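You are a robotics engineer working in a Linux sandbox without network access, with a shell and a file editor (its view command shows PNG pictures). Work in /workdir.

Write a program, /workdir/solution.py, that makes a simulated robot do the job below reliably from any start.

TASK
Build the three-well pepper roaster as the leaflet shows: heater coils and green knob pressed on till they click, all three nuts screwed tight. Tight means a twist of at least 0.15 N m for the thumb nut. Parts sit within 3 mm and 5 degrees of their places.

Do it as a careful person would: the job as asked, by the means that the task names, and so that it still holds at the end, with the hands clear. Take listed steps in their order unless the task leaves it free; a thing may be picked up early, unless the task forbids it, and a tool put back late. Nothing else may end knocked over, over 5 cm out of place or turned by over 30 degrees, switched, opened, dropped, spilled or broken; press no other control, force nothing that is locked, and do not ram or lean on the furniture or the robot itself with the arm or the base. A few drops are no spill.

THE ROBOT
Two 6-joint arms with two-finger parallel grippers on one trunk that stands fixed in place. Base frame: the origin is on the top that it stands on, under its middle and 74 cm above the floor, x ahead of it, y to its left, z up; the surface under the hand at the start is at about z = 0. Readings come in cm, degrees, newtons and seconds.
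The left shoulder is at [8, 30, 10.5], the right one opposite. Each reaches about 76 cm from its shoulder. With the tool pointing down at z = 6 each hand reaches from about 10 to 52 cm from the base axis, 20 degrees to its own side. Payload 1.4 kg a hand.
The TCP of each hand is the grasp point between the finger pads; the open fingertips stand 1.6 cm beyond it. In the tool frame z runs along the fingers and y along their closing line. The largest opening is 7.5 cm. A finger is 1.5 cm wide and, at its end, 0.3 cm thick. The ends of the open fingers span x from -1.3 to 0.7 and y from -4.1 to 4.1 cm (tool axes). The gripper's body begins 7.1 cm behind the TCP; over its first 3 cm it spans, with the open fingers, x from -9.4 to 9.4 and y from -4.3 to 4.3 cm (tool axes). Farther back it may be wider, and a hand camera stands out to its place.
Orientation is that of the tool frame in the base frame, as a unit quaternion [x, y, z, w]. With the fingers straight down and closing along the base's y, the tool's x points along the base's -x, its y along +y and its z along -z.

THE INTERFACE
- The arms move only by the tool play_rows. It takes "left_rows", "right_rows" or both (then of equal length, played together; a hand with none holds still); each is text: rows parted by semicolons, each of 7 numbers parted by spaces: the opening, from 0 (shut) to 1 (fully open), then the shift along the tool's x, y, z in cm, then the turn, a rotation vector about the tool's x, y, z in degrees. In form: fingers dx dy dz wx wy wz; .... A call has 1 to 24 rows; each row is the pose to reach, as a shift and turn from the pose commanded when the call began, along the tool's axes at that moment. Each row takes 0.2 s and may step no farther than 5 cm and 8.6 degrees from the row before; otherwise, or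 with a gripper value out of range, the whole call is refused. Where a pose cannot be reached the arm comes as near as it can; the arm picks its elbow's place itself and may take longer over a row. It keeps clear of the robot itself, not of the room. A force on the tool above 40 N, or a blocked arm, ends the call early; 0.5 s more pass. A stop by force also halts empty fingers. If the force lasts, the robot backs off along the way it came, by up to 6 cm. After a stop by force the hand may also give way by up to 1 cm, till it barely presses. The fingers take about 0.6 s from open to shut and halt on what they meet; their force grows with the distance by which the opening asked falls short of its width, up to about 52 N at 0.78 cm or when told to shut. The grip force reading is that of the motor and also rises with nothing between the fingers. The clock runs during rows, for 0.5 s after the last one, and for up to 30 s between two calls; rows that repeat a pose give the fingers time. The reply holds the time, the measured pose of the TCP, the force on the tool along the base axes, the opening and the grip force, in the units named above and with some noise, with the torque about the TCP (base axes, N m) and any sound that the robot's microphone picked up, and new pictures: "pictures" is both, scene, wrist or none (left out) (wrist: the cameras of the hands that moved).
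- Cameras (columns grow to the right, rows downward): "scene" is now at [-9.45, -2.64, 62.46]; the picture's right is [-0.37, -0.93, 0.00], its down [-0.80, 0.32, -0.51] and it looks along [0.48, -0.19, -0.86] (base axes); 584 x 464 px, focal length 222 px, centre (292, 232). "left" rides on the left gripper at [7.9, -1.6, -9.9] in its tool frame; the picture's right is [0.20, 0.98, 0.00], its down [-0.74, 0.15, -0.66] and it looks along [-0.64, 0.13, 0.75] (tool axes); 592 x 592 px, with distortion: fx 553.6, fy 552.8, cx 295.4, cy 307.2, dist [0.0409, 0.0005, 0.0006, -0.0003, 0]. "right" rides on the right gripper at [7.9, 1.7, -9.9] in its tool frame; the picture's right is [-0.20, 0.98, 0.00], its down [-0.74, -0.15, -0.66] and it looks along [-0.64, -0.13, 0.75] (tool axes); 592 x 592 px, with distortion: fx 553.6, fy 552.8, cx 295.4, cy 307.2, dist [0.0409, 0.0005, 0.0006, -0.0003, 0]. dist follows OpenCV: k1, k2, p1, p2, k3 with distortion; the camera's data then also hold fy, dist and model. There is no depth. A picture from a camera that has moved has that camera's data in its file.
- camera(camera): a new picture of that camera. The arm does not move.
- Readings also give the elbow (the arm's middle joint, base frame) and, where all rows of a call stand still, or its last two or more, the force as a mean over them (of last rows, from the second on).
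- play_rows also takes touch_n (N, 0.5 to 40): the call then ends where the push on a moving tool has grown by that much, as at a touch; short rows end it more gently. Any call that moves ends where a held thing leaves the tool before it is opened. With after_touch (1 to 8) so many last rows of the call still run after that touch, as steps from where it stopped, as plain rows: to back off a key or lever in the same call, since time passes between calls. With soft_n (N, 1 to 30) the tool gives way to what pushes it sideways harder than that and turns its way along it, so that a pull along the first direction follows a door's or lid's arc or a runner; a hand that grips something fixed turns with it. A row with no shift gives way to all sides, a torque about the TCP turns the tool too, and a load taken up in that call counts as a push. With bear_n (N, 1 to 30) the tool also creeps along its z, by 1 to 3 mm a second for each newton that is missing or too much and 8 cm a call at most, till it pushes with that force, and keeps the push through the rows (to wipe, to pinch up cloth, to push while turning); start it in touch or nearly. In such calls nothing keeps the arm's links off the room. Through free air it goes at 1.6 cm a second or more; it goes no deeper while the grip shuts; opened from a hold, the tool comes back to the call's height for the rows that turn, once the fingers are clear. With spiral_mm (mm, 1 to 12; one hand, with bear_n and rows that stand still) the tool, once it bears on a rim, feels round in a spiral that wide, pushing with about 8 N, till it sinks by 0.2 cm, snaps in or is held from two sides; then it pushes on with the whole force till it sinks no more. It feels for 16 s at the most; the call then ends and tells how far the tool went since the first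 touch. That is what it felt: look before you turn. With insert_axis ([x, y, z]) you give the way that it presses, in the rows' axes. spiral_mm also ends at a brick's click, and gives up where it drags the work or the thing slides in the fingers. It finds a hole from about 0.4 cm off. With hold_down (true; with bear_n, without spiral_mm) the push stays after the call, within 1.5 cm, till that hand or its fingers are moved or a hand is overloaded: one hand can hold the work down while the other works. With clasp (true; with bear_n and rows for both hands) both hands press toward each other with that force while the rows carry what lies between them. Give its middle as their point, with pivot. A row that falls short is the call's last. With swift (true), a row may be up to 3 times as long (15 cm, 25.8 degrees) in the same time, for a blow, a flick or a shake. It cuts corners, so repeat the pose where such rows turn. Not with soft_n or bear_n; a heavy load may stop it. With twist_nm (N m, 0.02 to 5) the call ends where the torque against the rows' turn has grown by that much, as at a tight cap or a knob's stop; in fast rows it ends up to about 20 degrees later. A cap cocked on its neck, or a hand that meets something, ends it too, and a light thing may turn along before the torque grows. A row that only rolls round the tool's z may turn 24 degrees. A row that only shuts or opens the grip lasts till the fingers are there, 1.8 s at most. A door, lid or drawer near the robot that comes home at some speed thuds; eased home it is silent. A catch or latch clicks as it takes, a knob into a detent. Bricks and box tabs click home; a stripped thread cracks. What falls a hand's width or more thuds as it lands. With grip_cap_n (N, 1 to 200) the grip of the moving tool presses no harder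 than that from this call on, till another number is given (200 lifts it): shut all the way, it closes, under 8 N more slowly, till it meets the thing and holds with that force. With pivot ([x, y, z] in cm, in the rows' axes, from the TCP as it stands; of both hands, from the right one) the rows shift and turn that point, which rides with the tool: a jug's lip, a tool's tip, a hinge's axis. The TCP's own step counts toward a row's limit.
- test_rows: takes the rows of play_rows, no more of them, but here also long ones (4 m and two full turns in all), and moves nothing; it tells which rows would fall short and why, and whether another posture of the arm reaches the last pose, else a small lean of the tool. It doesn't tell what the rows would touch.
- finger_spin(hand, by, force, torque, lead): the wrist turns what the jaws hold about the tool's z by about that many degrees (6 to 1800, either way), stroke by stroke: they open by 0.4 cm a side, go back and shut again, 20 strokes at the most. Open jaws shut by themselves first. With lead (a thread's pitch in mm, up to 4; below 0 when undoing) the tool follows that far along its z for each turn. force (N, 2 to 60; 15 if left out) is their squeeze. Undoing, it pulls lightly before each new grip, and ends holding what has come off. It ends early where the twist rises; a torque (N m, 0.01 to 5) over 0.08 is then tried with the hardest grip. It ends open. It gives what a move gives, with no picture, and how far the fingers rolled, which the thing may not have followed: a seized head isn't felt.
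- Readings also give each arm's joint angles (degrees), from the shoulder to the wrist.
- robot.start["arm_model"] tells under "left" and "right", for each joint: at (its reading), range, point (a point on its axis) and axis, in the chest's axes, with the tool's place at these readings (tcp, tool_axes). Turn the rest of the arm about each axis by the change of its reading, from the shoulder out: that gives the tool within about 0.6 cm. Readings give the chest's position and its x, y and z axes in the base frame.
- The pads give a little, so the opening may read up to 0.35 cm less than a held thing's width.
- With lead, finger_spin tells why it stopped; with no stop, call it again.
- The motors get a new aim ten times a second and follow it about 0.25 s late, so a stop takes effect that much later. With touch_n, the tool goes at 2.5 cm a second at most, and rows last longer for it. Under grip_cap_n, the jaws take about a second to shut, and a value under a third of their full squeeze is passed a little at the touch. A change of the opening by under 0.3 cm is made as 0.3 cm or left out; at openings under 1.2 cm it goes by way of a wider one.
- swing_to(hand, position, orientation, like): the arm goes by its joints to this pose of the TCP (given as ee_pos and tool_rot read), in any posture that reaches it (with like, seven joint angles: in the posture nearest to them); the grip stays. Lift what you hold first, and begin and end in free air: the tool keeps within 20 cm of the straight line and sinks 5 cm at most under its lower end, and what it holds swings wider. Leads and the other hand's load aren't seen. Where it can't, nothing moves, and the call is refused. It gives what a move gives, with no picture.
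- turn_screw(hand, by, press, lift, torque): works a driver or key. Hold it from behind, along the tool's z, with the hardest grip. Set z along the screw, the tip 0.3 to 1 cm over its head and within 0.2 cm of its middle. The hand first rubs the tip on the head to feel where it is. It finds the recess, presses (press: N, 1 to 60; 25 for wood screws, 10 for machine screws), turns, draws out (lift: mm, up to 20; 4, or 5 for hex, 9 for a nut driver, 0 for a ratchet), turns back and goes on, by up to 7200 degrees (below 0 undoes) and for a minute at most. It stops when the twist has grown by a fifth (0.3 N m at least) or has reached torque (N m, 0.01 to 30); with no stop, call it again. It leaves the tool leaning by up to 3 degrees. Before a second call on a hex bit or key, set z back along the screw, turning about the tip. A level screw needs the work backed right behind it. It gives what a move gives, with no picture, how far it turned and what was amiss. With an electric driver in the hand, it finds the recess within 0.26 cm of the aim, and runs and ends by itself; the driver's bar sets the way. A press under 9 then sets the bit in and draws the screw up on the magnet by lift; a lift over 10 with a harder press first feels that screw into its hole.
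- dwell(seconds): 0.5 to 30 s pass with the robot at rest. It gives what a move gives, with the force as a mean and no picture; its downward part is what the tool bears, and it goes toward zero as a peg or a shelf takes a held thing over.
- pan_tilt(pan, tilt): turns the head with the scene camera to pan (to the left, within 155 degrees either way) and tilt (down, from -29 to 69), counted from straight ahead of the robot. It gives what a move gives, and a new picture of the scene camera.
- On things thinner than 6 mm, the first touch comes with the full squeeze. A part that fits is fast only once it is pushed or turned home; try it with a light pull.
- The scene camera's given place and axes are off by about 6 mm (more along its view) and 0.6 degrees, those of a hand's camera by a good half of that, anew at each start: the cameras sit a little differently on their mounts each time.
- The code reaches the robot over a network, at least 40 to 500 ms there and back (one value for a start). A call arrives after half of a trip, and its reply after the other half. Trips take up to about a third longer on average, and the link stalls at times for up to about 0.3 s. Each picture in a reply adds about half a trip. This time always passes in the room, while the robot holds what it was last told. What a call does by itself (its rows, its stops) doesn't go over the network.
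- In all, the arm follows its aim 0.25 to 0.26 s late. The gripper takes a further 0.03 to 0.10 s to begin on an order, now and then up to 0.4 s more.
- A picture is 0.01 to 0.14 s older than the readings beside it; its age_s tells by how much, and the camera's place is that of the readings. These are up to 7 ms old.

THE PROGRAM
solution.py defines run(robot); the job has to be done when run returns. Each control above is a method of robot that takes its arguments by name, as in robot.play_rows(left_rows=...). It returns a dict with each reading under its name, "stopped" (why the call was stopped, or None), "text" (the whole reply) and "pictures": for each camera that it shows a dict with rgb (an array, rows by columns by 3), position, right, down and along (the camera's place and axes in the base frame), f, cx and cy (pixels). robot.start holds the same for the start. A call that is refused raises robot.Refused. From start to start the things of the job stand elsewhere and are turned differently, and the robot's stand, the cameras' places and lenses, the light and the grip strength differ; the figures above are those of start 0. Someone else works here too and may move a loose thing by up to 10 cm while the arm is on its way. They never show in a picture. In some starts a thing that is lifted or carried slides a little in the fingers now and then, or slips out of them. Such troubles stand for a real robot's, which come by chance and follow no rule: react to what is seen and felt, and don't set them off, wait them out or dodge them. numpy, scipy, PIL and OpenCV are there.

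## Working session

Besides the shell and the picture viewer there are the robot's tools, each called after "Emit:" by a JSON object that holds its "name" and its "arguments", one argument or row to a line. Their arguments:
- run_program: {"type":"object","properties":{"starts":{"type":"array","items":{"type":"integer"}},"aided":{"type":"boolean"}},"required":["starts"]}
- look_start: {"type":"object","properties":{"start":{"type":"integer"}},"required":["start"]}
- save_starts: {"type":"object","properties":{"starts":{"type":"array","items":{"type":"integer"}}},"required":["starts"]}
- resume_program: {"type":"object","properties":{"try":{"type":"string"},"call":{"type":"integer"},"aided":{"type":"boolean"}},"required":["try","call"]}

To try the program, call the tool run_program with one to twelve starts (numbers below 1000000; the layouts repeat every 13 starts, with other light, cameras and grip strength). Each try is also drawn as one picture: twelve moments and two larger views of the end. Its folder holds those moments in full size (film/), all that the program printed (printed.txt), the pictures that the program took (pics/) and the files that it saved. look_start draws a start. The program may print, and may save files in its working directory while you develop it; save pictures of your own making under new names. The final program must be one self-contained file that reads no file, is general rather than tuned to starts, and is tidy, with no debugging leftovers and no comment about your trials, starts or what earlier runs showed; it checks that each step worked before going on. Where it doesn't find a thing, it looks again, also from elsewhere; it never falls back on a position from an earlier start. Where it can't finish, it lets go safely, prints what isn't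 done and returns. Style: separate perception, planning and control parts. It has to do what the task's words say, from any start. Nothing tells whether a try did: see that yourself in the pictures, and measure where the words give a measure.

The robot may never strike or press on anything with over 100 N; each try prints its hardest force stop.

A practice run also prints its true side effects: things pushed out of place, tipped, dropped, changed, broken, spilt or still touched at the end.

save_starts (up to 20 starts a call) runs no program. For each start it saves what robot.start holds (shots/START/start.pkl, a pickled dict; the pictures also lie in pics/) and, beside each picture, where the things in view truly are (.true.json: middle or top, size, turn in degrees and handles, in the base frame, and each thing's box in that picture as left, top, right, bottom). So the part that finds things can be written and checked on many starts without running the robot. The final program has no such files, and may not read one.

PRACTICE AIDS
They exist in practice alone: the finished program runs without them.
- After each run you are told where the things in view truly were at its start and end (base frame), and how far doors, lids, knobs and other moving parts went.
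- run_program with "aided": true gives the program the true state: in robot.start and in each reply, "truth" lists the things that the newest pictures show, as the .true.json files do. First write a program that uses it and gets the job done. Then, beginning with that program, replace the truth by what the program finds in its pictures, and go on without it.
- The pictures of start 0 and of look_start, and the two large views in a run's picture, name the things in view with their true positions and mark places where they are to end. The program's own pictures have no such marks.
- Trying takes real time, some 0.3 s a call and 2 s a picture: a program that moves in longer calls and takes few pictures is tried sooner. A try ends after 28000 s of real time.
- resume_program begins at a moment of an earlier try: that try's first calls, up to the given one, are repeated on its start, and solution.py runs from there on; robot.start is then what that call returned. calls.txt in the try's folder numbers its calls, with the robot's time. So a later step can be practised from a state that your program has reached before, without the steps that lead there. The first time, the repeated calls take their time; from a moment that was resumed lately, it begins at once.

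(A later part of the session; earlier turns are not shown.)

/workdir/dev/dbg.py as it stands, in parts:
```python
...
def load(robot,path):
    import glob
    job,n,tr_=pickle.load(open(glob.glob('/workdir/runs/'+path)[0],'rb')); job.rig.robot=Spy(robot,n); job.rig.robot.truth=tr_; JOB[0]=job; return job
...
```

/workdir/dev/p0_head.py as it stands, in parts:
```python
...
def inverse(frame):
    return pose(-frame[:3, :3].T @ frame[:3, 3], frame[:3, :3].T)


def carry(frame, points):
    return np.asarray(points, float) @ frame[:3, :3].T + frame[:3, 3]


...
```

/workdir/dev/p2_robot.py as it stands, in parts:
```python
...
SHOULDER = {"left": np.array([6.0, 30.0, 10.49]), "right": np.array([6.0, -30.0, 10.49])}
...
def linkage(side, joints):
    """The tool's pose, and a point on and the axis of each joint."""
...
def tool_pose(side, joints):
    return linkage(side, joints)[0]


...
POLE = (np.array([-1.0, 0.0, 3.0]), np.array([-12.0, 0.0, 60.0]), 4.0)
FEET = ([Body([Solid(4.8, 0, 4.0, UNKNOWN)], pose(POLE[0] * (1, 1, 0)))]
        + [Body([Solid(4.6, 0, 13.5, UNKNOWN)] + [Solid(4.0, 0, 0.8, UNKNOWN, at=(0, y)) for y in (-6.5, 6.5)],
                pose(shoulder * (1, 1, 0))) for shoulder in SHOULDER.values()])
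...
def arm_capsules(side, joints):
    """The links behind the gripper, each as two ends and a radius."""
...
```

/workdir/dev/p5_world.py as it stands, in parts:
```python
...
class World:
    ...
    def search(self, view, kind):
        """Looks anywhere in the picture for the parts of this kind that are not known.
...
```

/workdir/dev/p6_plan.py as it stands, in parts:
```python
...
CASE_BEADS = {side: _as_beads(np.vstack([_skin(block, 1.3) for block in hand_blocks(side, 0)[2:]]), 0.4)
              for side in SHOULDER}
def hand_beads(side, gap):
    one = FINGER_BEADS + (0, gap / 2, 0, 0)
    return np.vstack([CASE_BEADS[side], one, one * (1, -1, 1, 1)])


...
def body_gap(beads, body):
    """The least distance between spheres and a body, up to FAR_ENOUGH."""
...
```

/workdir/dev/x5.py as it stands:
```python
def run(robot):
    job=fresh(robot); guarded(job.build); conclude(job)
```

```bash
cd /workdir/dev; cat > t7.py <<'E'
from dv import *
import re,collections
D=pickle.load(open('/workdir/runs/025_start2/lim.pkl','rb')); rows=[]; why=collections.Counter()
for pole,gap,js,t in D:
    m=re.search(r'\(row (\d+): ([^;]*); short by ([\d.]+) cm',t)
    if not m: why[t[:40]]+=1; rows.append((pole,gap,js[-1],False)); continue
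    k=int(m[1])-3; why[(pole,m[2],k>0)]+=1
    if k>0 and 'body' in m[2]:
        s=np.clip(float(m[3]),0,1); rows.append((pole,gap,js[k]+(js[k-1]-js[k])*s,True))
if __name__=='__main__':
    print(why)
    def parts(j,gap):
        T=tool_pose('right',j); hb=hand_beads('right',gap); hb=np.c_[carry(T,hb[:,:3]),hb[:,3]]; nc=len(CASE_BEADS['right']); ca=arm_capsules('right',j)
        import dv
        B=dv._beads; low=B(ca[2:]); up=B(ca[:1])
        def g(a,b): return (cdist(a[:,:3],b[:,:3])-a[:,3:]-b[:,3]).min()
        foot=B([(SHOULDER['right']*(1,1,0),SHOULDER['right'],4.6)]); pl=B([POLE])
        return [g(hb[:nc],foot),g(hb[nc:],foot),g(B(ca[5:]),foot),g(hb,up),g(B(ca[3:]),up),g(hb,pl),g(low,pl),body_gap(hb,FEET[0]),body_gap(hb,FEET[2])]
    for pole in (False,True):
        X=np.array([parts(j,gap)+[*tool_pose('right',j)[:3,3],j[3]+j[1]+j[2],j[5]] for p,gap,j,hit in rows if hit and p==pole])
        print('case-foot fing-foot motor-foot hand-upper wrist-upper hand-pole low-pole FEET0 FEET2'); print(X[np.argsort(X[:,:9].min(1))][::max(1,len(X)//22)].round(1))
        F=np.array([parts(j,gap) for p,gap,j,hit in rows if not hit and p==pole])
        if len(F): print('free min',np.sort(F.min(1))[:10])
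E
python t7.py
```

```text
Counter({(False, "the arm would meet the robot's body", True): 255, (True, "the arm would meet the robot's body", True): 111, 'every row is in reach': 27, (True, "the arm would meet the robot's body", False): 24, (False, "the arm would meet the robot's body", False): 2, (True, 'the arm would meet the other arm', False): 1})
case-foot fing-foot motor-foot hand-upper wrist-upper hand-pole low-pole FEET0 FEET2
[[   2.6    3.     5.    -2.5   -1.    25.4   15.     4.     2.3   14.1  -33.9   11.4  167.1  -22.7]
 [   2.2    6.3    4.1   -1.6   -1.     6.8    8.8    4.     1.3    9.5  -18.5    3.3  200.    -3.6]
 [  -0.4   10.4    1.    -1.4    0.1   23.9   21.8    4.    -0.9   24.   -31.2    6.9  159.1    6. ]
 [   1.4    9.8    2.2   -1.2   -0.5    9.9   15.     4.     0.5   14.3  -16.6    4.4  180.   -11.7]
 [  -0.6    4.3    1.7   -0.8    0.3   18.7   19.8    4.    -1.    13.3  -22.4    3.5  180.    15.9]
 [  -0.7    5.5    1.5   -0.9    0.2   19.2   20.5    4.    -0.9   16.8  -25.8    3.1  180.    14.3]
 [  -0.3    3.     2.    -0.2    0.9   28.6   15.1    4.    -0.7   11.8  -39.8    4.6  174.4  -36.9]
 [   0.3    7.8    1.    -0.5    0.4   22.4   21.1    4.     0.2   23.   -33.7    7.   147.5   20.6]
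 [   0.5    6.6    1.3   -0.3    0.6   17.    18.1    4.     0.3   18.3  -19.1    6.9  148.7   25. ]
 [   3.8    1.5    7.4   -0.     6.     8.9    9.7    4.     1.4   13.5  -19.4    5.5  177.1   65.8]
 [   4.     1.7    6.8    0.1    5.7   24.4   20.6    4.     1.7   19.7  -30.2    5.4  174.6  -74.8]
 [   3.     1.7    7.     0.2    5.7   20.6   20.8    4.     1.6   17.7  -29.7    5.4  180.    43.4]
 [   0.6    2.4    2.3    0.6    1.5   27.7   22.9    4.     0.5   16.7  -32.6    2.3  180.   -39.7]
 [   2.3    2.4    4.4    0.7    3.5   13.6   14.8    4.     2.2   14.8  -22.8    3.4  174.7   40.3]
 [   5.     3.4    9.4    1.3    2.7   17.5   21.1    4.     3.1   16.   -26.9   10.   197.1  -30.7]
 [   3.2    2.5    5.4    1.5    4.4   17.6   21.7    4.     2.5   17.8  -27.6    1.8  185.9  -53.5]
 [   4.     3.3    5.8    1.7    4.3   15.6   19.8    4.     3.3   15.1  -20.7    3.4  183.8 -100.8]
 [   4.     3.4    5.5    1.9    3.9   31.2   17.8    4.     3.3   19.6  -33.3    3.8  181.6   80.7]
 [   3.8    3.9    6.2    2.2    5.2   34.7   16.1    4.     3.6   15.8  -39.1    4.8  174.1  -65. ]
 [   3.8    3.9    6.7    2.3    5.2   19.6   24.3    4.     3.8   18.5  -26.5    4.   177.7  -70.6]
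 [   4.1    4.1    6.1    2.5    4.7   30.5   17.9    4.     4.    16.4  -38.6    4.1  183.6 -104.9]
 [   4.5    4.2    7.7    2.7    6.3   30.8   18.1    4.     3.4   16.   -35.6    9.7  184.3  102.2]
 [   5.2    5.2    6.7    3.6    5.2    9.9   12.4    4.     4.    15.   -18.     3.4  180.   -92.2]
 [   6.5    5.8    8.9    4.4    7.3    7.3    6.5    4.     4.    14.2  -16.9    3.9  184.   -66.2]]
free min [-1.07 -0.92 -0.75 -0.46 -0.15  0.03  0.53  0.65  0.84  0.85]
case-foot fing-foot motor-foot hand-upper wrist-upper hand-pole low-pole FEET0 FEET2
[[ 25.   23.4  26.8  21.3  17.4  -1.6  -3.9   2.5   4.    4.3   5.7   4.9 167.5  62.6]
 [ 15.2  15.3  16.5  13.6  14.7  -3.2  -1.9   2.7   4.    6.   -5.7   2.2 181.8  79.6]
 [ 23.4  23.5  25.7  20.3  17.4  -2.9  -1.7   1.    4.    5.4   2.3   2.4 183.1  71.6]
 [ 26.5  26.   29.1  22.1  17.4  -2.6  -1.7   1.4   4.    4.1   5.5   1.5 180.   62.6]
 [ 14.1  19.6  15.4   7.9   8.7  -2.3   3.7   4.    4.    6.1  -3.7  16.3 167.9 -29.9]
 [ 26.3  26.1  27.4  20.2  17.4  -2.   -1.7   4.    4.    9.3   5.1   2.6 180.   52.9]
 [ 19.8  17.3  22.1  15.1  17.1  -1.7  -1.4   1.4   4.    7.   -0.1   2.  187.4 111.1]
 [ 12.8  21.8  13.9  11.   11.7  -1.5   3.2   4.    4.    6.    0.4  12.4 153.4  17.7]
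 [ 22.2  21.5  23.4  19.6  17.1  -1.    3.2   1.4   4.    7.9   1.1   2.1 181.1 -93.1]
 [ 21.7  19.7  24.3  18.2  17.   -0.5  -0.7   3.2   4.   14.9   0.2   1.6 174.5  66.8]
 [ 26.6  26.1  28.7  22.8  17.4  -0.2  -0.5   1.8   4.    4.8   6.2   3.9 176.2  79.5]
 [ 24.6  23.9  27.4  15.8  16.5   0.    3.3   4.    4.   13.3   1.8  10.4 188.5 -64.2]
 [ 16.3  23.   17.7  10.5  11.    0.3   3.    4.    4.    6.8   0.8  10.9 174.1 -32.5]
 [ 14.   16.1  15.6   9.9  10.6   1.5   6.9   0.6   4.   16.4  -7.1   1.6 194.9 -41.2]
 [ 23.4  26.3  25.   15.5  15.9   0.8   2.5   4.    4.    6.7   4.5   9.9 180.  -54.9]
 [  9.2  16.6  10.2   7.8   8.8   1.2   5.8   1.2   4.    8.8  -4.8   2.9 167.1  22.6]
 [ 16.9  27.1  17.6  10.9  10.4   1.4   6.3   1.7   4.    9.2   2.4   5.6 180.   -3.5]
 [  7.6  18.7   7.5   6.1   5.8   1.5   4.7   2.7   4.    7.8  -3.4   6.9 159.3  -9.6]
 [  3.7   3.4   7.7   1.8   6.4  11.8  12.9   4.    3.3  10.5 -18.4   5.6 180.   45. ]
 [ 12.8  14.9  14.   11.3  12.2   2.    5.5   2.8   4.    6.9  -6.1   5.3 174.6  39.3]
 [ 14.7  26.2  15.2  12.1  11.8   2.5   5.3   3.6   4.    8.5   3.1   5.7 166.    1.2]
 [ 16.7  25.8  17.4  12.7  12.4   3.3   6.2   2.9   4.   10.4   2.8   1.  180.  -22.6]
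 [ 15.8  25.8  16.1  12.1  11.4   4.2   6.8   3.7   4.   10.7   1.8   1.1 180.  -13.4]]
free min [1.03 1.86 3.86 4.  ]
```

```bash
cd /workdir/dev; cat > t8.py <<'E'
from t7 import *
from scipy.optimize import least_squares
J=np.array([j for p,g,j,h in rows]); hit=np.array([h for p,g,j,h in rows]); pole=np.array([p for p,g,j,h in rows]); gaps=np.array([g for p,g,j,h in rows])
L=[linkage('right',j) for j in J]; T=np.array([l[0] for l in L]); P=np.array([l[1] for l in L]); AX=np.array([l[2] for l in L])
def seg(p,a,b):
    d=b-a; t=np.clip(((p-a)*d).sum(-1)/(d*d).sum(-1),0,1); return np.linalg.norm(p-a-t[...,None]*d,axis=-1)
K=int(sys.argv[1])
def model(x,sel):
    S=x[:4*K].reshape(K,4); y=x[4*K:]
    C=np.einsum('nij,kj->nki',T[sel,:3,:3],S[:,:3])+T[sel,None,:3,3]; R=np.tile(S[:,3],(len(C),1))
    C=np.concatenate([C,P[sel,3:4],(P[sel,4]-y[9]*AX[sel,4])[:,None]],1); R=np.c_[R,np.full(len(C),y[7]),np.full(len(C),y[8])]
    d=[seg(C,np.array([6,-30,0.]),np.array([6,-30,y[0]]))-4.0,seg(C,P[sel,1:2],P[sel,2:3])-y[1],seg(C,np.array([y[2],0,y[3]]),np.array([y[4],0,60.]))-y[5],seg(C,np.array([y[2],0,0]),np.array([y[2],0,y[3]]))-y[6]]
    return (np.array(d)-R).transpose(1,0,2)
def res(x):
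    g=model(x,slice(None)).reshape(len(J),-1).min(1); return np.r_[np.where(hit,g,np.minimum(g,0)),0.01*(x-x0)]
rng=np.random.default_rng(1); best=None
for tr in range(14):
    x0=np.r_[np.c_[rng.uniform(-9,8,K),rng.uniform(-3,3,K),rng.uniform(-15,0,K),np.full(K,4)].ravel(),8,4,-1,5,-12,3,4,3,3,6]
    r=least_squares(res,x0,loss='soft_l1',f_scale=0.3,max_nfev=60)
    if best is None or r.cost<best.cost: best=r
x=best.x; print(best.cost,x[:4*K].reshape(K,4),x[4*K:]); G=model(x,slice(None)); g=G.reshape(len(J),-1).min(1)
print(np.percentile(g[hit],[0,2,10,50,90,98,100])); print(collections.Counter(map(lambda a:tuple(map(int,np.unravel_index(a,G.shape[1:]))),G.reshape(len(J),-1).argmin(1)[hit])).most_common())
print([g[hit&(gaps==k)].mean().round(2) for k in (2.5,4,7.5)])
E
python t8.py 4 & python t8.py 7; wait
```

```text
37.846769991591785 [[ -1.94  -3.88  -6.27   3.93]
 [  0.14   5.33  -5.71   2.04]
 [ -5.38   2.86  -9.17   5.54]
 [  8.22   1.8  -11.84   2.35]] [  8.     4.04   5.76  -2.43 -22.16   1.74   5.07   3.     4.99   7.26]
[-1.52 -0.91 -0.57 -0.    1.17  2.7   3.85]
[((1, 3), 93), ((1, 0), 81), ((1, 1), 54), ((2, 2), 32), ((2, 3), 30), ((1, 2), 28), ((2, 1), 17), ((3, 0), 10), ((3, 1), 6), ((2, 5), 6), ((2, 0), 5), ((3, 2), 4)]
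[np.float64(0.06), np.float64(0.17), np.float64(0.22)]
31.53704058220341 [[  0.47   4.37  -0.77   1.45]
 [ -2.    -3.5   -5.94   4.51]
 [ -0.09   5.17  -6.38   2.35]
 [  8.36   1.85 -11.5    2.56]
 [  1.09 -13.21 -30.48   4.35]
 [ -5.49   3.5  -11.71   6.02]
 [ -4.57   2.7   -5.05   4.22]] [  8.     3.73   1.52   6.29 -19.3    1.06   2.42   3.     5.23   7.94]
[-2.1  -1.08 -0.52 -0.    0.8   2.28  4.17]
[((1, 3), 91), ((1, 1), 71), ((1, 2), 46), ((1, 5), 28), ((2, 3), 20), ((3, 6), 18), ((3, 1), 16), ((1, 4), 15), ((2, 5), 12), ((3, 2), 10), ((3, 0), 9), ((3, 3), 7), ((1, 0), 6), ((2, 8), 5), ((3, 5), 4), ((2, 6), 3), ((2, 0), 2), ((1, 6), 1), ((0, 3), 1), ((2, 2), 1)]
[np.float64(0.03), np.float64(0.03), np.float64(0.23)]
```

```bash
cd /workdir/dev; cat > t9.py <<'E'
from t7 import *
import dv
B=dv._beads
def own(j,gap):
    T=tool_pose('right',j); hb=hand_beads('right',gap); hb=np.c_[carry(T,hb[:,:3]),hb[:,3]]; ca=arm_capsules('right',j)
    a=np.vstack([hb,B(ca[3:])]); b=B([(SHOULDER['right']*(1,1,0),SHOULDER['right'],4.6),ca[0],POLE]); d=cdist(a[:,:3],b[:,:3])-a[:,3:]-b[:,3]
    i,k=np.unravel_index(d.argmin(),d.shape); return d.min(),carry(inverse(T),a[i,:3]),b[k,:3]
out=[]
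for pole,gap,js,t in D:
    m=re.search(r'\(row (\d+): ([^;]*); short by ([\d.]+) cm and ([\d.]+)',t)
    if m and int(m[1])>3 and 'body' in m[2]:
        k=int(m[1])-3; j=js[k]+(js[k-1]-js[k])*min(float(m[3]),1); g,a,b=own(j,gap); out.append((g,pole,gap,k,m[3],m[4],j.round(0),a.round(0),b.round(0),tool_pose('right',j)[:3,3].round(0)))
out.sort(key=lambda o:-o[0])
for o in out[:14]+out[14::22]: print('%.1f'%o[0],*o[1:])
print(np.percentile([float(o[4]) for o in out],[0,10,50,90,100])); print(D[0][3]); print([d[3] for d in D if 'row 3:' in d[3] or 'row 2:' in d[3]][:2])
E
python t9.py
```

```text
6.0 False 4.0 5 1.0 0.0 [ 72. -18. 146.  52.  90. -96.] [-6.  5. -6.] [  7. -28.  10.] [ 16. -15.   1.]
5.2 False 2.5 7 1.2 0.0 [ 77. -20. 145.  58. 100. -75.] [-3.  4. -7.] [  6. -28.  10.] [ 16. -17.   3.]
4.9 False 4.0 7 0.8 0.0 [-85. -10. 144.  56.  72.  60.] [ 1. -5. -6.] [  6. -32.  10.] [ 16. -42.   3.]
4.4 False 2.5 8 1.4 0.0 [ 56. -21. 143.  58.  90.  64.] [ 1. -4. -7.] [  7. -28.  10.] [ 11. -16.   3.]
4.4 False 4.0 7 0.5 0.0 [ 83. -18. 142.  60.  99. -66.] [-0.  5. -6.] [  6. -28.  10.] [ 14. -17.   4.]
4.2 True 2.5 11 0.8 0.0 [ 83.  25. 101.  54.  90. -13.] [ 1.  4. -6.] [-2.  0.  7.] [11.  2.  1.]
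4.1 False 2.5 8 0.4 0.0 [ 70. -14. 146.  54.  98. -57.] [ 1.  4. -8.] [  7. -28.  10.] [ 16. -20.   1.]
3.9 False 2.5 8 0.4 0.0 [-62. -19. 148.  55.  81.  66.] [-0. -4. -8.] [  7. -32.  10.] [ 18. -38.   2.]
3.9 False 7.5 6 0.5 0.0 [ 78. -16. 146.  53. 100. -73.] [-2.  7. -6.] [  6. -28.  10.] [ 16. -17.   2.]
3.8 False 2.5 8 0.5 0.0 [ 65. -27. 145.  63. 111.  91.] [-2. -4. -7.] [  7. -28.  10.] [ 14. -18.   3.]
3.8 False 2.5 8 1.2 0.0 [ 64. -27. 147.  60.  90. -90.] [-4.  4. -7.] [  7. -28.  10.] [ 16. -19.   3.]
3.8 False 2.5 7 0.9 0.0 [  56.  -25.  149.   56.   90. -100.] [-6.  4. -8.] [  7. -28.  10.] [ 18. -20.   2.]
3.7 False 2.5 8 0.5 0.0 [ 73. -20. 140.  60.  90. -48.] [ 9.  4. -9.] [  7. -28.  10.] [ 13. -17.   4.]
3.7 False 4.0 8 0.8 0.0 [ 58. -25. 146.  58.  83. -81.] [-2.  5. -6.] [  7. -28.  10.] [ 16. -19.   2.]
3.7 True 2.5 12 0.8 0.0 [ 79. -17. 144.  19.  80. -15.] [-8.  4. -6.] [-2.  0. 11.] [ 9. -3.  4.]
2.7 False 2.5 9 0.4 0.0 [ -4. -31. 147.  62. 104.  80.] [-0. -4. -7.] [  8. -30.  10.] [ 19. -31.   3.]
2.4 False 2.5 10 1.2 0.0 [ 35. -32. 145.  66. 104.  91.] [-2. -4. -6.] [  8. -29.  10.] [ 17. -22.   4.]
2.0 False 7.5 6 0.4 0.0 [ 70. -18. 145.  58. 103. 111.] [ 10.   2. -12.] [-2.  0. 11.] [ 12. -15.   1.]
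1.7 False 4.0 9 0.6 0.0 [  7. -32. 143.  70.  97. 101.] [-5. -5. -6.] [  8. -30.  10.] [ 19. -26.   5.]
1.5 False 4.0 10 1.3 0.0 [-27. -33. 143.  71.  97.  95.] [-4. -5. -6.] [  8. -31.  10.] [ 18. -34.   5.]
0.9 False 7.5 11 1.1 0.0 [-62.  -1. 134.  66.  85.  14.] [ 11.   0. -11.] [  7. -32.  18.] [ 14. -39.   3.]
0.5 False 7.5 12 1.1 0.0 [ 13. -36. 132.  79.  96.  54.] [ 1. -5. -2.] [  8. -30.  10.] [ 16. -26.  11.]
0.2 True 7.5 8 1.1 0.0 [ 89.  10. 121.  51. 100. -74.] [-10.   2.  -7.] [-2.  0.  7.] [14. -3.  2.]
-0.0 False 7.5 10 1.2 0.0 [ 45. -31. 142.  66.  96.  66.] [ 1. -7. -6.] [  7. -29.  10.] [ 13. -19.   5.]
-0.4 True 2.5 3 0.5 0.0 [ 78.  -2. 132.  48. 125.  87.] [ 10.   2. -12.] [-2.  0.  7.] [17. -8.  2.]
-0.7 True 7.5 7 0.9 0.0 [ 73.  13. 115.  47. 103.  67.] [ 10.   2. -12.] [-2.  0. 11.] [15.  0.  2.]
-1.0 False 7.5 5 0.9 0.0 [ 36. -23. 138.  52.  86. -17.] [ 11.   4. -11.] [  8. -29.  10.] [ 21. -20.   6.]
-1.2 False 7.5 15 0.7 0.0 [-30. -25. 129.  86.  88.   9.] [10.  0. -9.] [  4. -29.  21.] [ 13. -33.  11.]
-1.6 False 2.5 11 1.2 0.0 [ 76.   1. 133.  66.  91.  -4.] [ 11.   0. -11.] [  7. -28.  18.] [ 10. -19.   3.]
-2.3 True 2.5 8 0.8 0.0 [ 79.   9. 111.  46. 106.  49.] [ 11.   4. -11.] [-2.  0. 11.] [14.  2.  5.]
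[0.3 0.4 0.8 1.2 1.4]
right hand would fall short: row 12, 13, 14, 15, 16, 17, 18, 19 (row 12: the arm would meet the robot's body; short by 0.4 cm and 0.0 degrees; no clear posture reaches the last pose from here)
["right hand would fall short: row 3, 4, 5, 6, 7, 8, 9, 10, 11, 12, 13, 14, 15, 16, 17, 18, 19, 20, 21 (row 3: the arm would meet the robot's body; short by 3.0 cm and 19.0 degrees; no clear posture reaches the last pose from here)", "right hand would fall short: row 3, 4, 10, 11, 12, 13, 14, 15, 16, 17, 18, 19, 20, 21 (row 3: the arm would meet the robot's body; short by 1.1 cm and 5.0 degrees; no clear posture reaches the last pose from here)"]
```

```bash
cd /workdir/dev; cat > t8.py <<'E'
from t7 import *
from scipy.optimize import least_squares
J=np.array([j for p,g,j,h in rows]); hit=np.array([h for p,g,j,h in rows]); gaps=np.array([g for p,g,j,h in rows])
L=[linkage('right',j) for j in J]; T=np.array([l[0] for l in L]); P=np.array([l[1] for l in L]); AX=np.array([l[2] for l in L])
def seg(p,a,b):
    d=b-a; t=np.clip(((p-a)*d).sum(-1)/(d*d).sum(-1),0,1); return np.linalg.norm(p-a-t[...,None]*d,axis=-1)
names='rail_x0 rail_x1 rail_y rail_z rail_r  mot_z mot_r cam_x cam_y cam_z cam_r fin_x fin_z fin_r fin_y  j5_out j5_r  foot_h  up_r  px pz p2x pole_r  plate_y plate_z plate_r  bar_x bar_z bar_r j2_w j2_r'.split()
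x0=np.array([-8,0,3.9,-7.5,3, -11,4, 8,1.7,-11,3, -2,-2,2,0.5, 7,4, 8, 3.5, -1,3,-12,3, 7,0,3, 0,3,3, 3,3.5],float)
def model(x):
    p=dict(zip(names,x)); S=[(xx,s*p['rail_y'],p['rail_z'],p['rail_r']) for xx in np.linspace(p['rail_x0'],p['rail_x1'],4) for s in(-1,1)]
    S+=[(-4.4,0,p['mot_z'],p['mot_r']),(-4.4,0,-16.6,p['mot_r']),(p['cam_x'],p['cam_y'],p['cam_z'],p['cam_r'])]
    S=np.tile(np.array(S),(len(J),1,1))
    F=np.array([[(f*p['fin_x'],s*(g/2+p['fin_y']),p['fin_z']*f+(1-f)*1.0,p['fin_r']) for s in(-1,1) for f in (0,1)] for g in gaps]); S=np.concatenate([S,F],1)
    C=np.einsum('nij,nkj->nki',T[:,:3,:3],S[...,:3])+T[:,None,:3,3]
    C=np.concatenate([C,(P[:,4]-p['j5_out']*AX[:,4])[:,None]],1); R=np.c_[S[...,3],np.full(len(C),p['j5_r'])]; A=np.array
    d=[seg(C,A([6,-30,0.]),A([6,-30,p['foot_h']]))-4.0,seg(C,P[:,1:2],P[:,2:3])-p['up_r'],seg(C,A([p['px'],0,p['pz']]),A([p['p2x'],0,60.]))-p['pole_r'],
       seg(C,A([6,-30-p['plate_y'],p['plate_z']]),A([6,-30+p['plate_y'],p['plate_z']]))-p['plate_r'],seg(C,A([p['bar_x'],-30,p['bar_z']]),A([p['bar_x'],30,p['bar_z']]))-p['bar_r'],
       seg(C,P[:,1:2]-p['j2_w']*AX[:,1:2],P[:,1:2]+p['j2_w']*AX[:,1:2])-p['j2_r']]
    return (np.array(d)-R).transpose(1,0,2)
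def res(x):
    g=model(x).reshape(len(J),-1).min(1); return np.r_[np.where(hit,g,np.minimum(g,0)),0.05*(x-x0)]
rng=np.random.default_rng(int(sys.argv[1])); best=None
for tr in range(6):
    r=least_squares(res,x0+rng.normal(0,1.2,len(x0)),loss='soft_l1',f_scale=0.8,max_nfev=50)
    if best is None or r.cost<best.cost: best=r
x=best.x; print(round(best.cost,1),' '.join('%s=%.1f'%a for a in zip(names,x))); G=model(x); g=G.reshape(len(J),-1).min(1)
print(np.percentile(g[hit],[0,2,10,50,90,98,100])); print(collections.Counter(map(lambda a:tuple(map(int,np.unravel_index(a,G.shape[1:]))),G.reshape(len(J),-1).argmin(1)[hit])).most_common(14))
E
python t8.py 4 & python t8.py 7; wait
```

```text
25.9 rail_x0=-7.2 rail_x1=-0.4 rail_y=4.7 rail_z=-5.9 rail_r=2.3 mot_z=-11.0 mot_r=4.0 cam_x=8.5 cam_y=1.8 cam_z=-11.8 cam_r=1.9 fin_x=-5.0 fin_z=-1.2 fin_r=0.3 fin_y=1.3 j5_out=5.7 j5_r=5.3 foot_h=8.0 up_r=4.3 px=3.7 pz=1.1 p2x=-21.9 pole_r=2.3 plate_y=6.8 plate_z=4.2 plate_r=4.0 bar_x=5.0 bar_z=3.8 bar_r=0.5 j2_w=2.4 j2_r=2.6
[-1.6  -0.91 -0.46  0.    0.45  0.9   1.58]
[((1, 10), 76), ((1, 6), 48), ((1, 7), 40), ((2, 10), 28), ((1, 5), 15), ((2, 1), 14), ((2, 7), 13), ((4, 13), 9), ((5, 10), 8), ((3, 6), 8), ((1, 4), 7), ((1, 2), 7), ((3, 3), 7), ((3, 1), 6)]
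27.0 rail_x0=-7.1 rail_x1=-0.2 rail_y=4.9 rail_z=-5.8 rail_r=2.6 mot_z=-9.0 mot_r=6.0 cam_x=8.5 cam_y=1.9 cam_z=-11.7 cam_r=2.4 fin_x=-3.6 fin_z=-0.7 fin_r=0.7 fin_y=0.4 j5_out=7.4 j5_r=4.9 foot_h=9.1 up_r=3.7 px=2.9 pz=4.1 p2x=-22.1 pole_r=1.4 plate_y=6.8 plate_z=3.2 plate_r=4.1 bar_x=3.4 bar_z=2.5 bar_r=1.5 j2_w=1.0 j2_r=3.3
[-1.4  -0.94 -0.48 -0.    0.47  0.94  1.56]
[((1, 10), 63), ((1, 6), 43), ((1, 7), 37), ((2, 10), 26), ((5, 10), 21), ((4, 13), 18), ((1, 5), 15), ((2, 7), 15), ((2, 1), 13), ((3, 6), 9), ((3, 1), 8), ((2, 8), 7), ((1, 2), 7), ((5, 6), 6)]
```

```bash
cd /workdir/dev; cat sf.py
grep knob ../runs/023_start1/log.txt | head -12;  grep knob ../runs/023_start2/log.txt | head -20
```

```text
from dv import *
from dv import _outline_points
from scipy.spatial import cKDTree
def gather(specs,kind,maxd=30):
    out=[]
    for f in specs:
        d=lf(f); W=d['world']; v=None
        for p in W.parts:
            if p.kind==kind and p.known and d['name']!='scene':
                if v is None: v=W.view(d['name'],d['picture']); W.mask_robot(v)
                if v.covers(p.body) and np.linalg.norm(carry(p.frame,UP*p.body.height/2)-v.eye)<maxd:
                    if W.find(v,p,least_share=0.35).good:
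                        v2=copy.copy(v); v2.tag=f[-26:]; out.append([v2,p.frame,W.bodies([p])])
    return out
def shapefit(L,make,G,keys,iters=(5,4,3,3,2.5,2.5),sd=0.3):
    G=dict(G); G0=dict(G); n=len(keys)
    for reach in iters:
        H=np.eye(n)/sd**2; g=np.array([G0[k]-G[k] for k in keys])/sd**2; keep=[]; sh=[]
        for e in L:
            v,F,oth=e; b=Body(make(G),F); piv=carry(F,UP*b.height/2); o=body_outline(v,b,oth,3)
            if len(o)<20: keep.append(None); continue
            off,w=o.search(reach); w=w/(1+(off/(0.45*reach))**2)**2; A=o.slopes(piv); B=np.zeros((len(o),n)); sh.append((o.search(2.5)[1]*np.exp(-0.5*(off/1.2)**2)).sum()/np.where(o.unsure,0.5,1).sum())
            for i,k in enumerate(keys):
                G2=dict(G); G2[k]+=0.001; P=_outline_points(v,Body(make(G2),F),3)[0]; dd,j=cKDTree(P).query(o.points)
                B[:,i]=np.where(dd<0.003,((v.project(P[j])-o.pixels)*o.normals).sum(1)/0.001,0)
            N=A.T@(w[:,None]*A)+np.diag([30,30,30,1,1,1.]); C=A.T@(w[:,None]*B); r=A.T@(w*off)
            H+=B.T@(w[:,None]*B)-C.T@np.linalg.solve(N,C); g+=B.T@(w*off)-C.T@np.linalg.solve(N,r); keep.append((N,C,r,piv))
        d=np.linalg.solve(H,g)
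        for k,x in zip(keys,d): G[k]+=x
        for e,kk in zip(L,keep):
            if kk: e[1]=twist_motion(np.linalg.solve(kk[0],kk[2]-kk[1]@d),kk[3])@e[1]
    print(len(L),'views; share',np.percentile(sh,[0,25,50,100]),' '.join('%s=%.3f(%.3f)'%(k,G[k],s) for k,s in zip(keys,np.sqrt(np.diag(np.linalg.inv(H))))))
    return G
def files(*pats): return [f for p in pats for f in sorted(glob.glob('/workdir/runs/'+p+'.pkl'))]
def showfit(L,make,G,idx,cols=3,sc=1): sheet([draw(L[i][0],[body_outline(L[i][0],Body(make(G),L[i][1]),L[i][2],4)],sc,text=L[i][0].tag) for i in idx],cols)
     005_scene knob 0.93/59 [ 0.22 -0.17 -0.59 -0.28  0.59  0.  ]
     008_scene knob 0.93/59 [ 0.17 -0.04 -0.46 -0.14  0.52  0.  ]
     015_scene knob 0.93/59 [ 0.2  -0.05 -0.54 -0.21  0.53  0.  ]
[15 t=46] pick knob [14.15 -8.75] right pitch 0 264 504 merit 2.8 1.9
     018_right knob 0.69/72 [-0.24  0.62 -0.17  0.37  0.27  0.1 ]
     020_right knob 0.67/87 [-0.08  0.02  0.04 -0.01  0.09  0.08]
     022_right knob 0.51/72 [-0.02  0.01  0.02 -0.15  0.02  0.01]
     025_right knob 0.56/54 [ 0.02 -0.03  0.03  0.11  0.06  0.02]
     027_right knob 0.43/41 [ 0.02 -0.01  0.02 -0.04  0.    0.  ]
     030_right knob 0.37/36 [ 0.02 -0.01  0.02 -0.05  0.02 -0.  ]
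     032_right knob 0.37/36 [ 0.01 -0.01  0.02 -0.05 -0.    0.  ]
   [33] sink knob gate 0.9 False from [-0.01  0.03  1.31] to [ 0.02  0.1   0.65  0.28 -0.14 -0.28] TRUE [19.0, -15.1] [3.7, 5.5] tilt 0
     005_scene knob 0.90/47 [ 0.15 -0.14 -0.89 -0.28  0.62 -0.01]
     008_scene knob 0.90/48 [ 0.1  -0.06 -0.27 -0.12  0.49  0.  ]
     024_left knob 0.58/37 [-0.11 -0.19 -0.01  0.21 -0.06  0.1 ]
     027_right knob 0.67/45 [-0.07 -0.03  0.35  0.08 -0.27  0.05]
     028_scene knob 0.89/48 [ 0.12 -0.04 -0.25 -0.26  0.71 -0.  ]
[28 t=98] pick knob [ 17.1  -17.53] right pitch 0 300 504 merit 2.7 1.9
     031_right knob 0.65/68 [-0.07  0.41 -0.05  0.59  0.1  -0.01]
     033_right knob 0.69/88 [-0.09  0.03 -0.03 -0.13 -0.1  -0.05]
     035_right knob 0.57/80 [-0.04  0.04  0.01 -0.22 -0.15 -0.03]
     038_right knob 0.62/56 [-0.    0.02  0.01 -0.08 -0.09 -0.  ]
     040_right knob 0.46/42 [ 0.01 -0.    0.01  0.03 -0.01  0.  ]
     043_right knob 0.40/37 [ 0.01 -0.01  0.01  0.02  0.03  0.  ]
     048_right knob 0.42/39 [ 0.   -0.    0.01  0.01 -0.06 -0.  ]
     051_right knob 0.43/40 [ 0.   -0.    0.01 -0.01 -0.03 -0.  ]
   [52] sink knob gate 0.9 True from [0.01 0.04 1.35] to [ 0.05 -0.05  0.27  0.59 -0.2  -0.22] TRUE [17.1, -24.2] [3.6, 5.4] tilt 0
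STOPPED 61 the knob did not click
     063_right knob 0.40/37 [-0.    0.   -0.    0.02  0.02  0.01]
```

```bash
cd /workdir/dev; ls -la; wc -l p[0-9]_*.py dbg.py x5.py
```

```text
total 320
drwxr-xr-x 3 agent agent  4096 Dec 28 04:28 .
drwxr-xr-x 8 agent agent  4096 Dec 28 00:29 ..
-rw-r--r-- 1 agent agent  3365 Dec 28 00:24 ba.py
-rw-r--r-- 1 agent agent  1287 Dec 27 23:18 col.py
-rw-r--r-- 1 agent agent  6563 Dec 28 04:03 dbg.py
-rw-r--r-- 1 agent agent  2920 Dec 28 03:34 dv.py
-rw-r--r-- 1 agent agent   645 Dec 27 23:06 e1.py
-rw-r--r-- 1 agent agent  1145 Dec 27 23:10 e2.py
-rw-r--r-- 1 agent agent  1697 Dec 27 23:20 e3.py
-rw-r--r-- 1 agent agent  2153 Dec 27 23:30 e4.py
-rw-r--r-- 1 agent agent  1117 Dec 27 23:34 e5.py
-rw-r--r-- 1 agent agent  1601 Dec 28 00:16 e6.py
-rw-r--r-- 1 agent agent   241 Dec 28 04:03 ed.py
-rw-r--r-- 1 agent agent  1269 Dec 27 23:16 g1.py
-rw-r--r-- 1 agent agent  1749 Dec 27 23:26 g2.py
-rw-r--r-- 1 agent agent  2380 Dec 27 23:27 g3.py
-rw-r--r-- 1 agent agent  2147 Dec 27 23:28 g4.py
-rw-r--r-- 1 agent agent  2278 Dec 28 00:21 g4b.py
-rw-r--r-- 1 agent agent   987 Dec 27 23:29 g5.py
-rw-r--r-- 1 agent agent  1152 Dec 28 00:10 g6.py
-rw-r--r-- 1 agent agent  2574 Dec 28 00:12 g7.py
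-rw-r--r-- 1 agent agent  3031 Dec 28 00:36 g8.py
-rw-r--r-- 1 agent agent  1021 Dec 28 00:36 g8a.py
-rw-r--r-- 1 agent agent  1377 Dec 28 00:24 geo.py
-rw-r--r-- 1 agent agent  1442 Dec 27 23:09 kin0.py
-rw-r--r-- 1 agent agent  3850 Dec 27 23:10 lib0.py
-rwxr-xr-x 1 agent agent   111 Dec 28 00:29 mk.sh
-rw-r--r-- 1 agent agent   742 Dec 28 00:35 mont.py
drwxr-xr-x 2 agent agent  4096 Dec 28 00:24 old
-rw-r--r-- 1 agent agent  3622 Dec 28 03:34 p0_head.py
-rw-r--r-- 1 agent agent  3959 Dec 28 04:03 p1_shapes.py
-rw-r--r-- 1 agent agent  6368 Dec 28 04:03 p2_robot.py
-rw-r--r-- 1 agent agent 14601 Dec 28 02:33 p3_vision.py
-rw-r--r-- 1 agent agent  8710 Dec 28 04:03 p4_fit.py
-rw-r--r-- 1 agent agent 16893 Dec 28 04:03 p5_world.py
-rw-r--r-- 1 agent agent 18701 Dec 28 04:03 p6_plan.py
-rw-r--r-- 1 agent agent 10797 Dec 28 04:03 p7_control.py
-rw-r--r-- 1 agent agent 19091 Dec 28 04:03 p8_job.py
-rw-r--r-- 1 agent agent   993 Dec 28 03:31 s1.py
-rw-r--r-- 1 agent agent   959 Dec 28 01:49 sc.py
-rw-r--r-- 1 agent agent  2296 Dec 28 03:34 sf.py
-rw-r--r-- 1 agent agent   338 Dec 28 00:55 sv.py
-rw-r--r-- 1 agent agent   550 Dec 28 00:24 t1.py
-rw-r--r-- 1 agent agent  1081 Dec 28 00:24 t2.py
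-rw-r--r-- 1 agent agent  1185 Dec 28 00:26 t3.py
-rw-r--r-- 1 agent agent  1323 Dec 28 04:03 t4.py
-rw-r--r-- 1 agent agent  2091 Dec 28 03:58 t5.py
-rw-r--r-- 1 agent agent   779 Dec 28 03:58 t6.py
-rw-r--r-- 1 agent agent  1525 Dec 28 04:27 t7.py
-rw-r--r-- 1 agent agent  2514 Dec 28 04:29 t8.py
-rw-r--r-- 1 agent agent   995 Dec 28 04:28 t9.py
-rw-r--r-- 1 agent agent  1294 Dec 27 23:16 vis0.py
-rw-r--r-- 1 agent agent  1613 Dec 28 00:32 x1.py
-rw-r--r-- 1 agent agent  1047 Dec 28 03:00 x2.py
-rw-r--r-- 1 agent agent   547 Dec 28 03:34 x3.py
-rw-r--r-- 1 agent agent   205 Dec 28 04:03 x4.py
-rw-r--r-- 1 agent agent    72 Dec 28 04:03 x5.py
-rw-r--r-- 1 agent agent  1534 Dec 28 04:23 x6.py
   119 p0_head.py
    68 p1_shapes.py
   125 p2_robot.py
   259 p3_vision.py
   149 p4_fit.py
   348 p5_world.py
   349 p6_plan.py
   206 p7_control.py
   419 p8_job.py
    94 dbg.py
     2 x5.py
  2138 total
```

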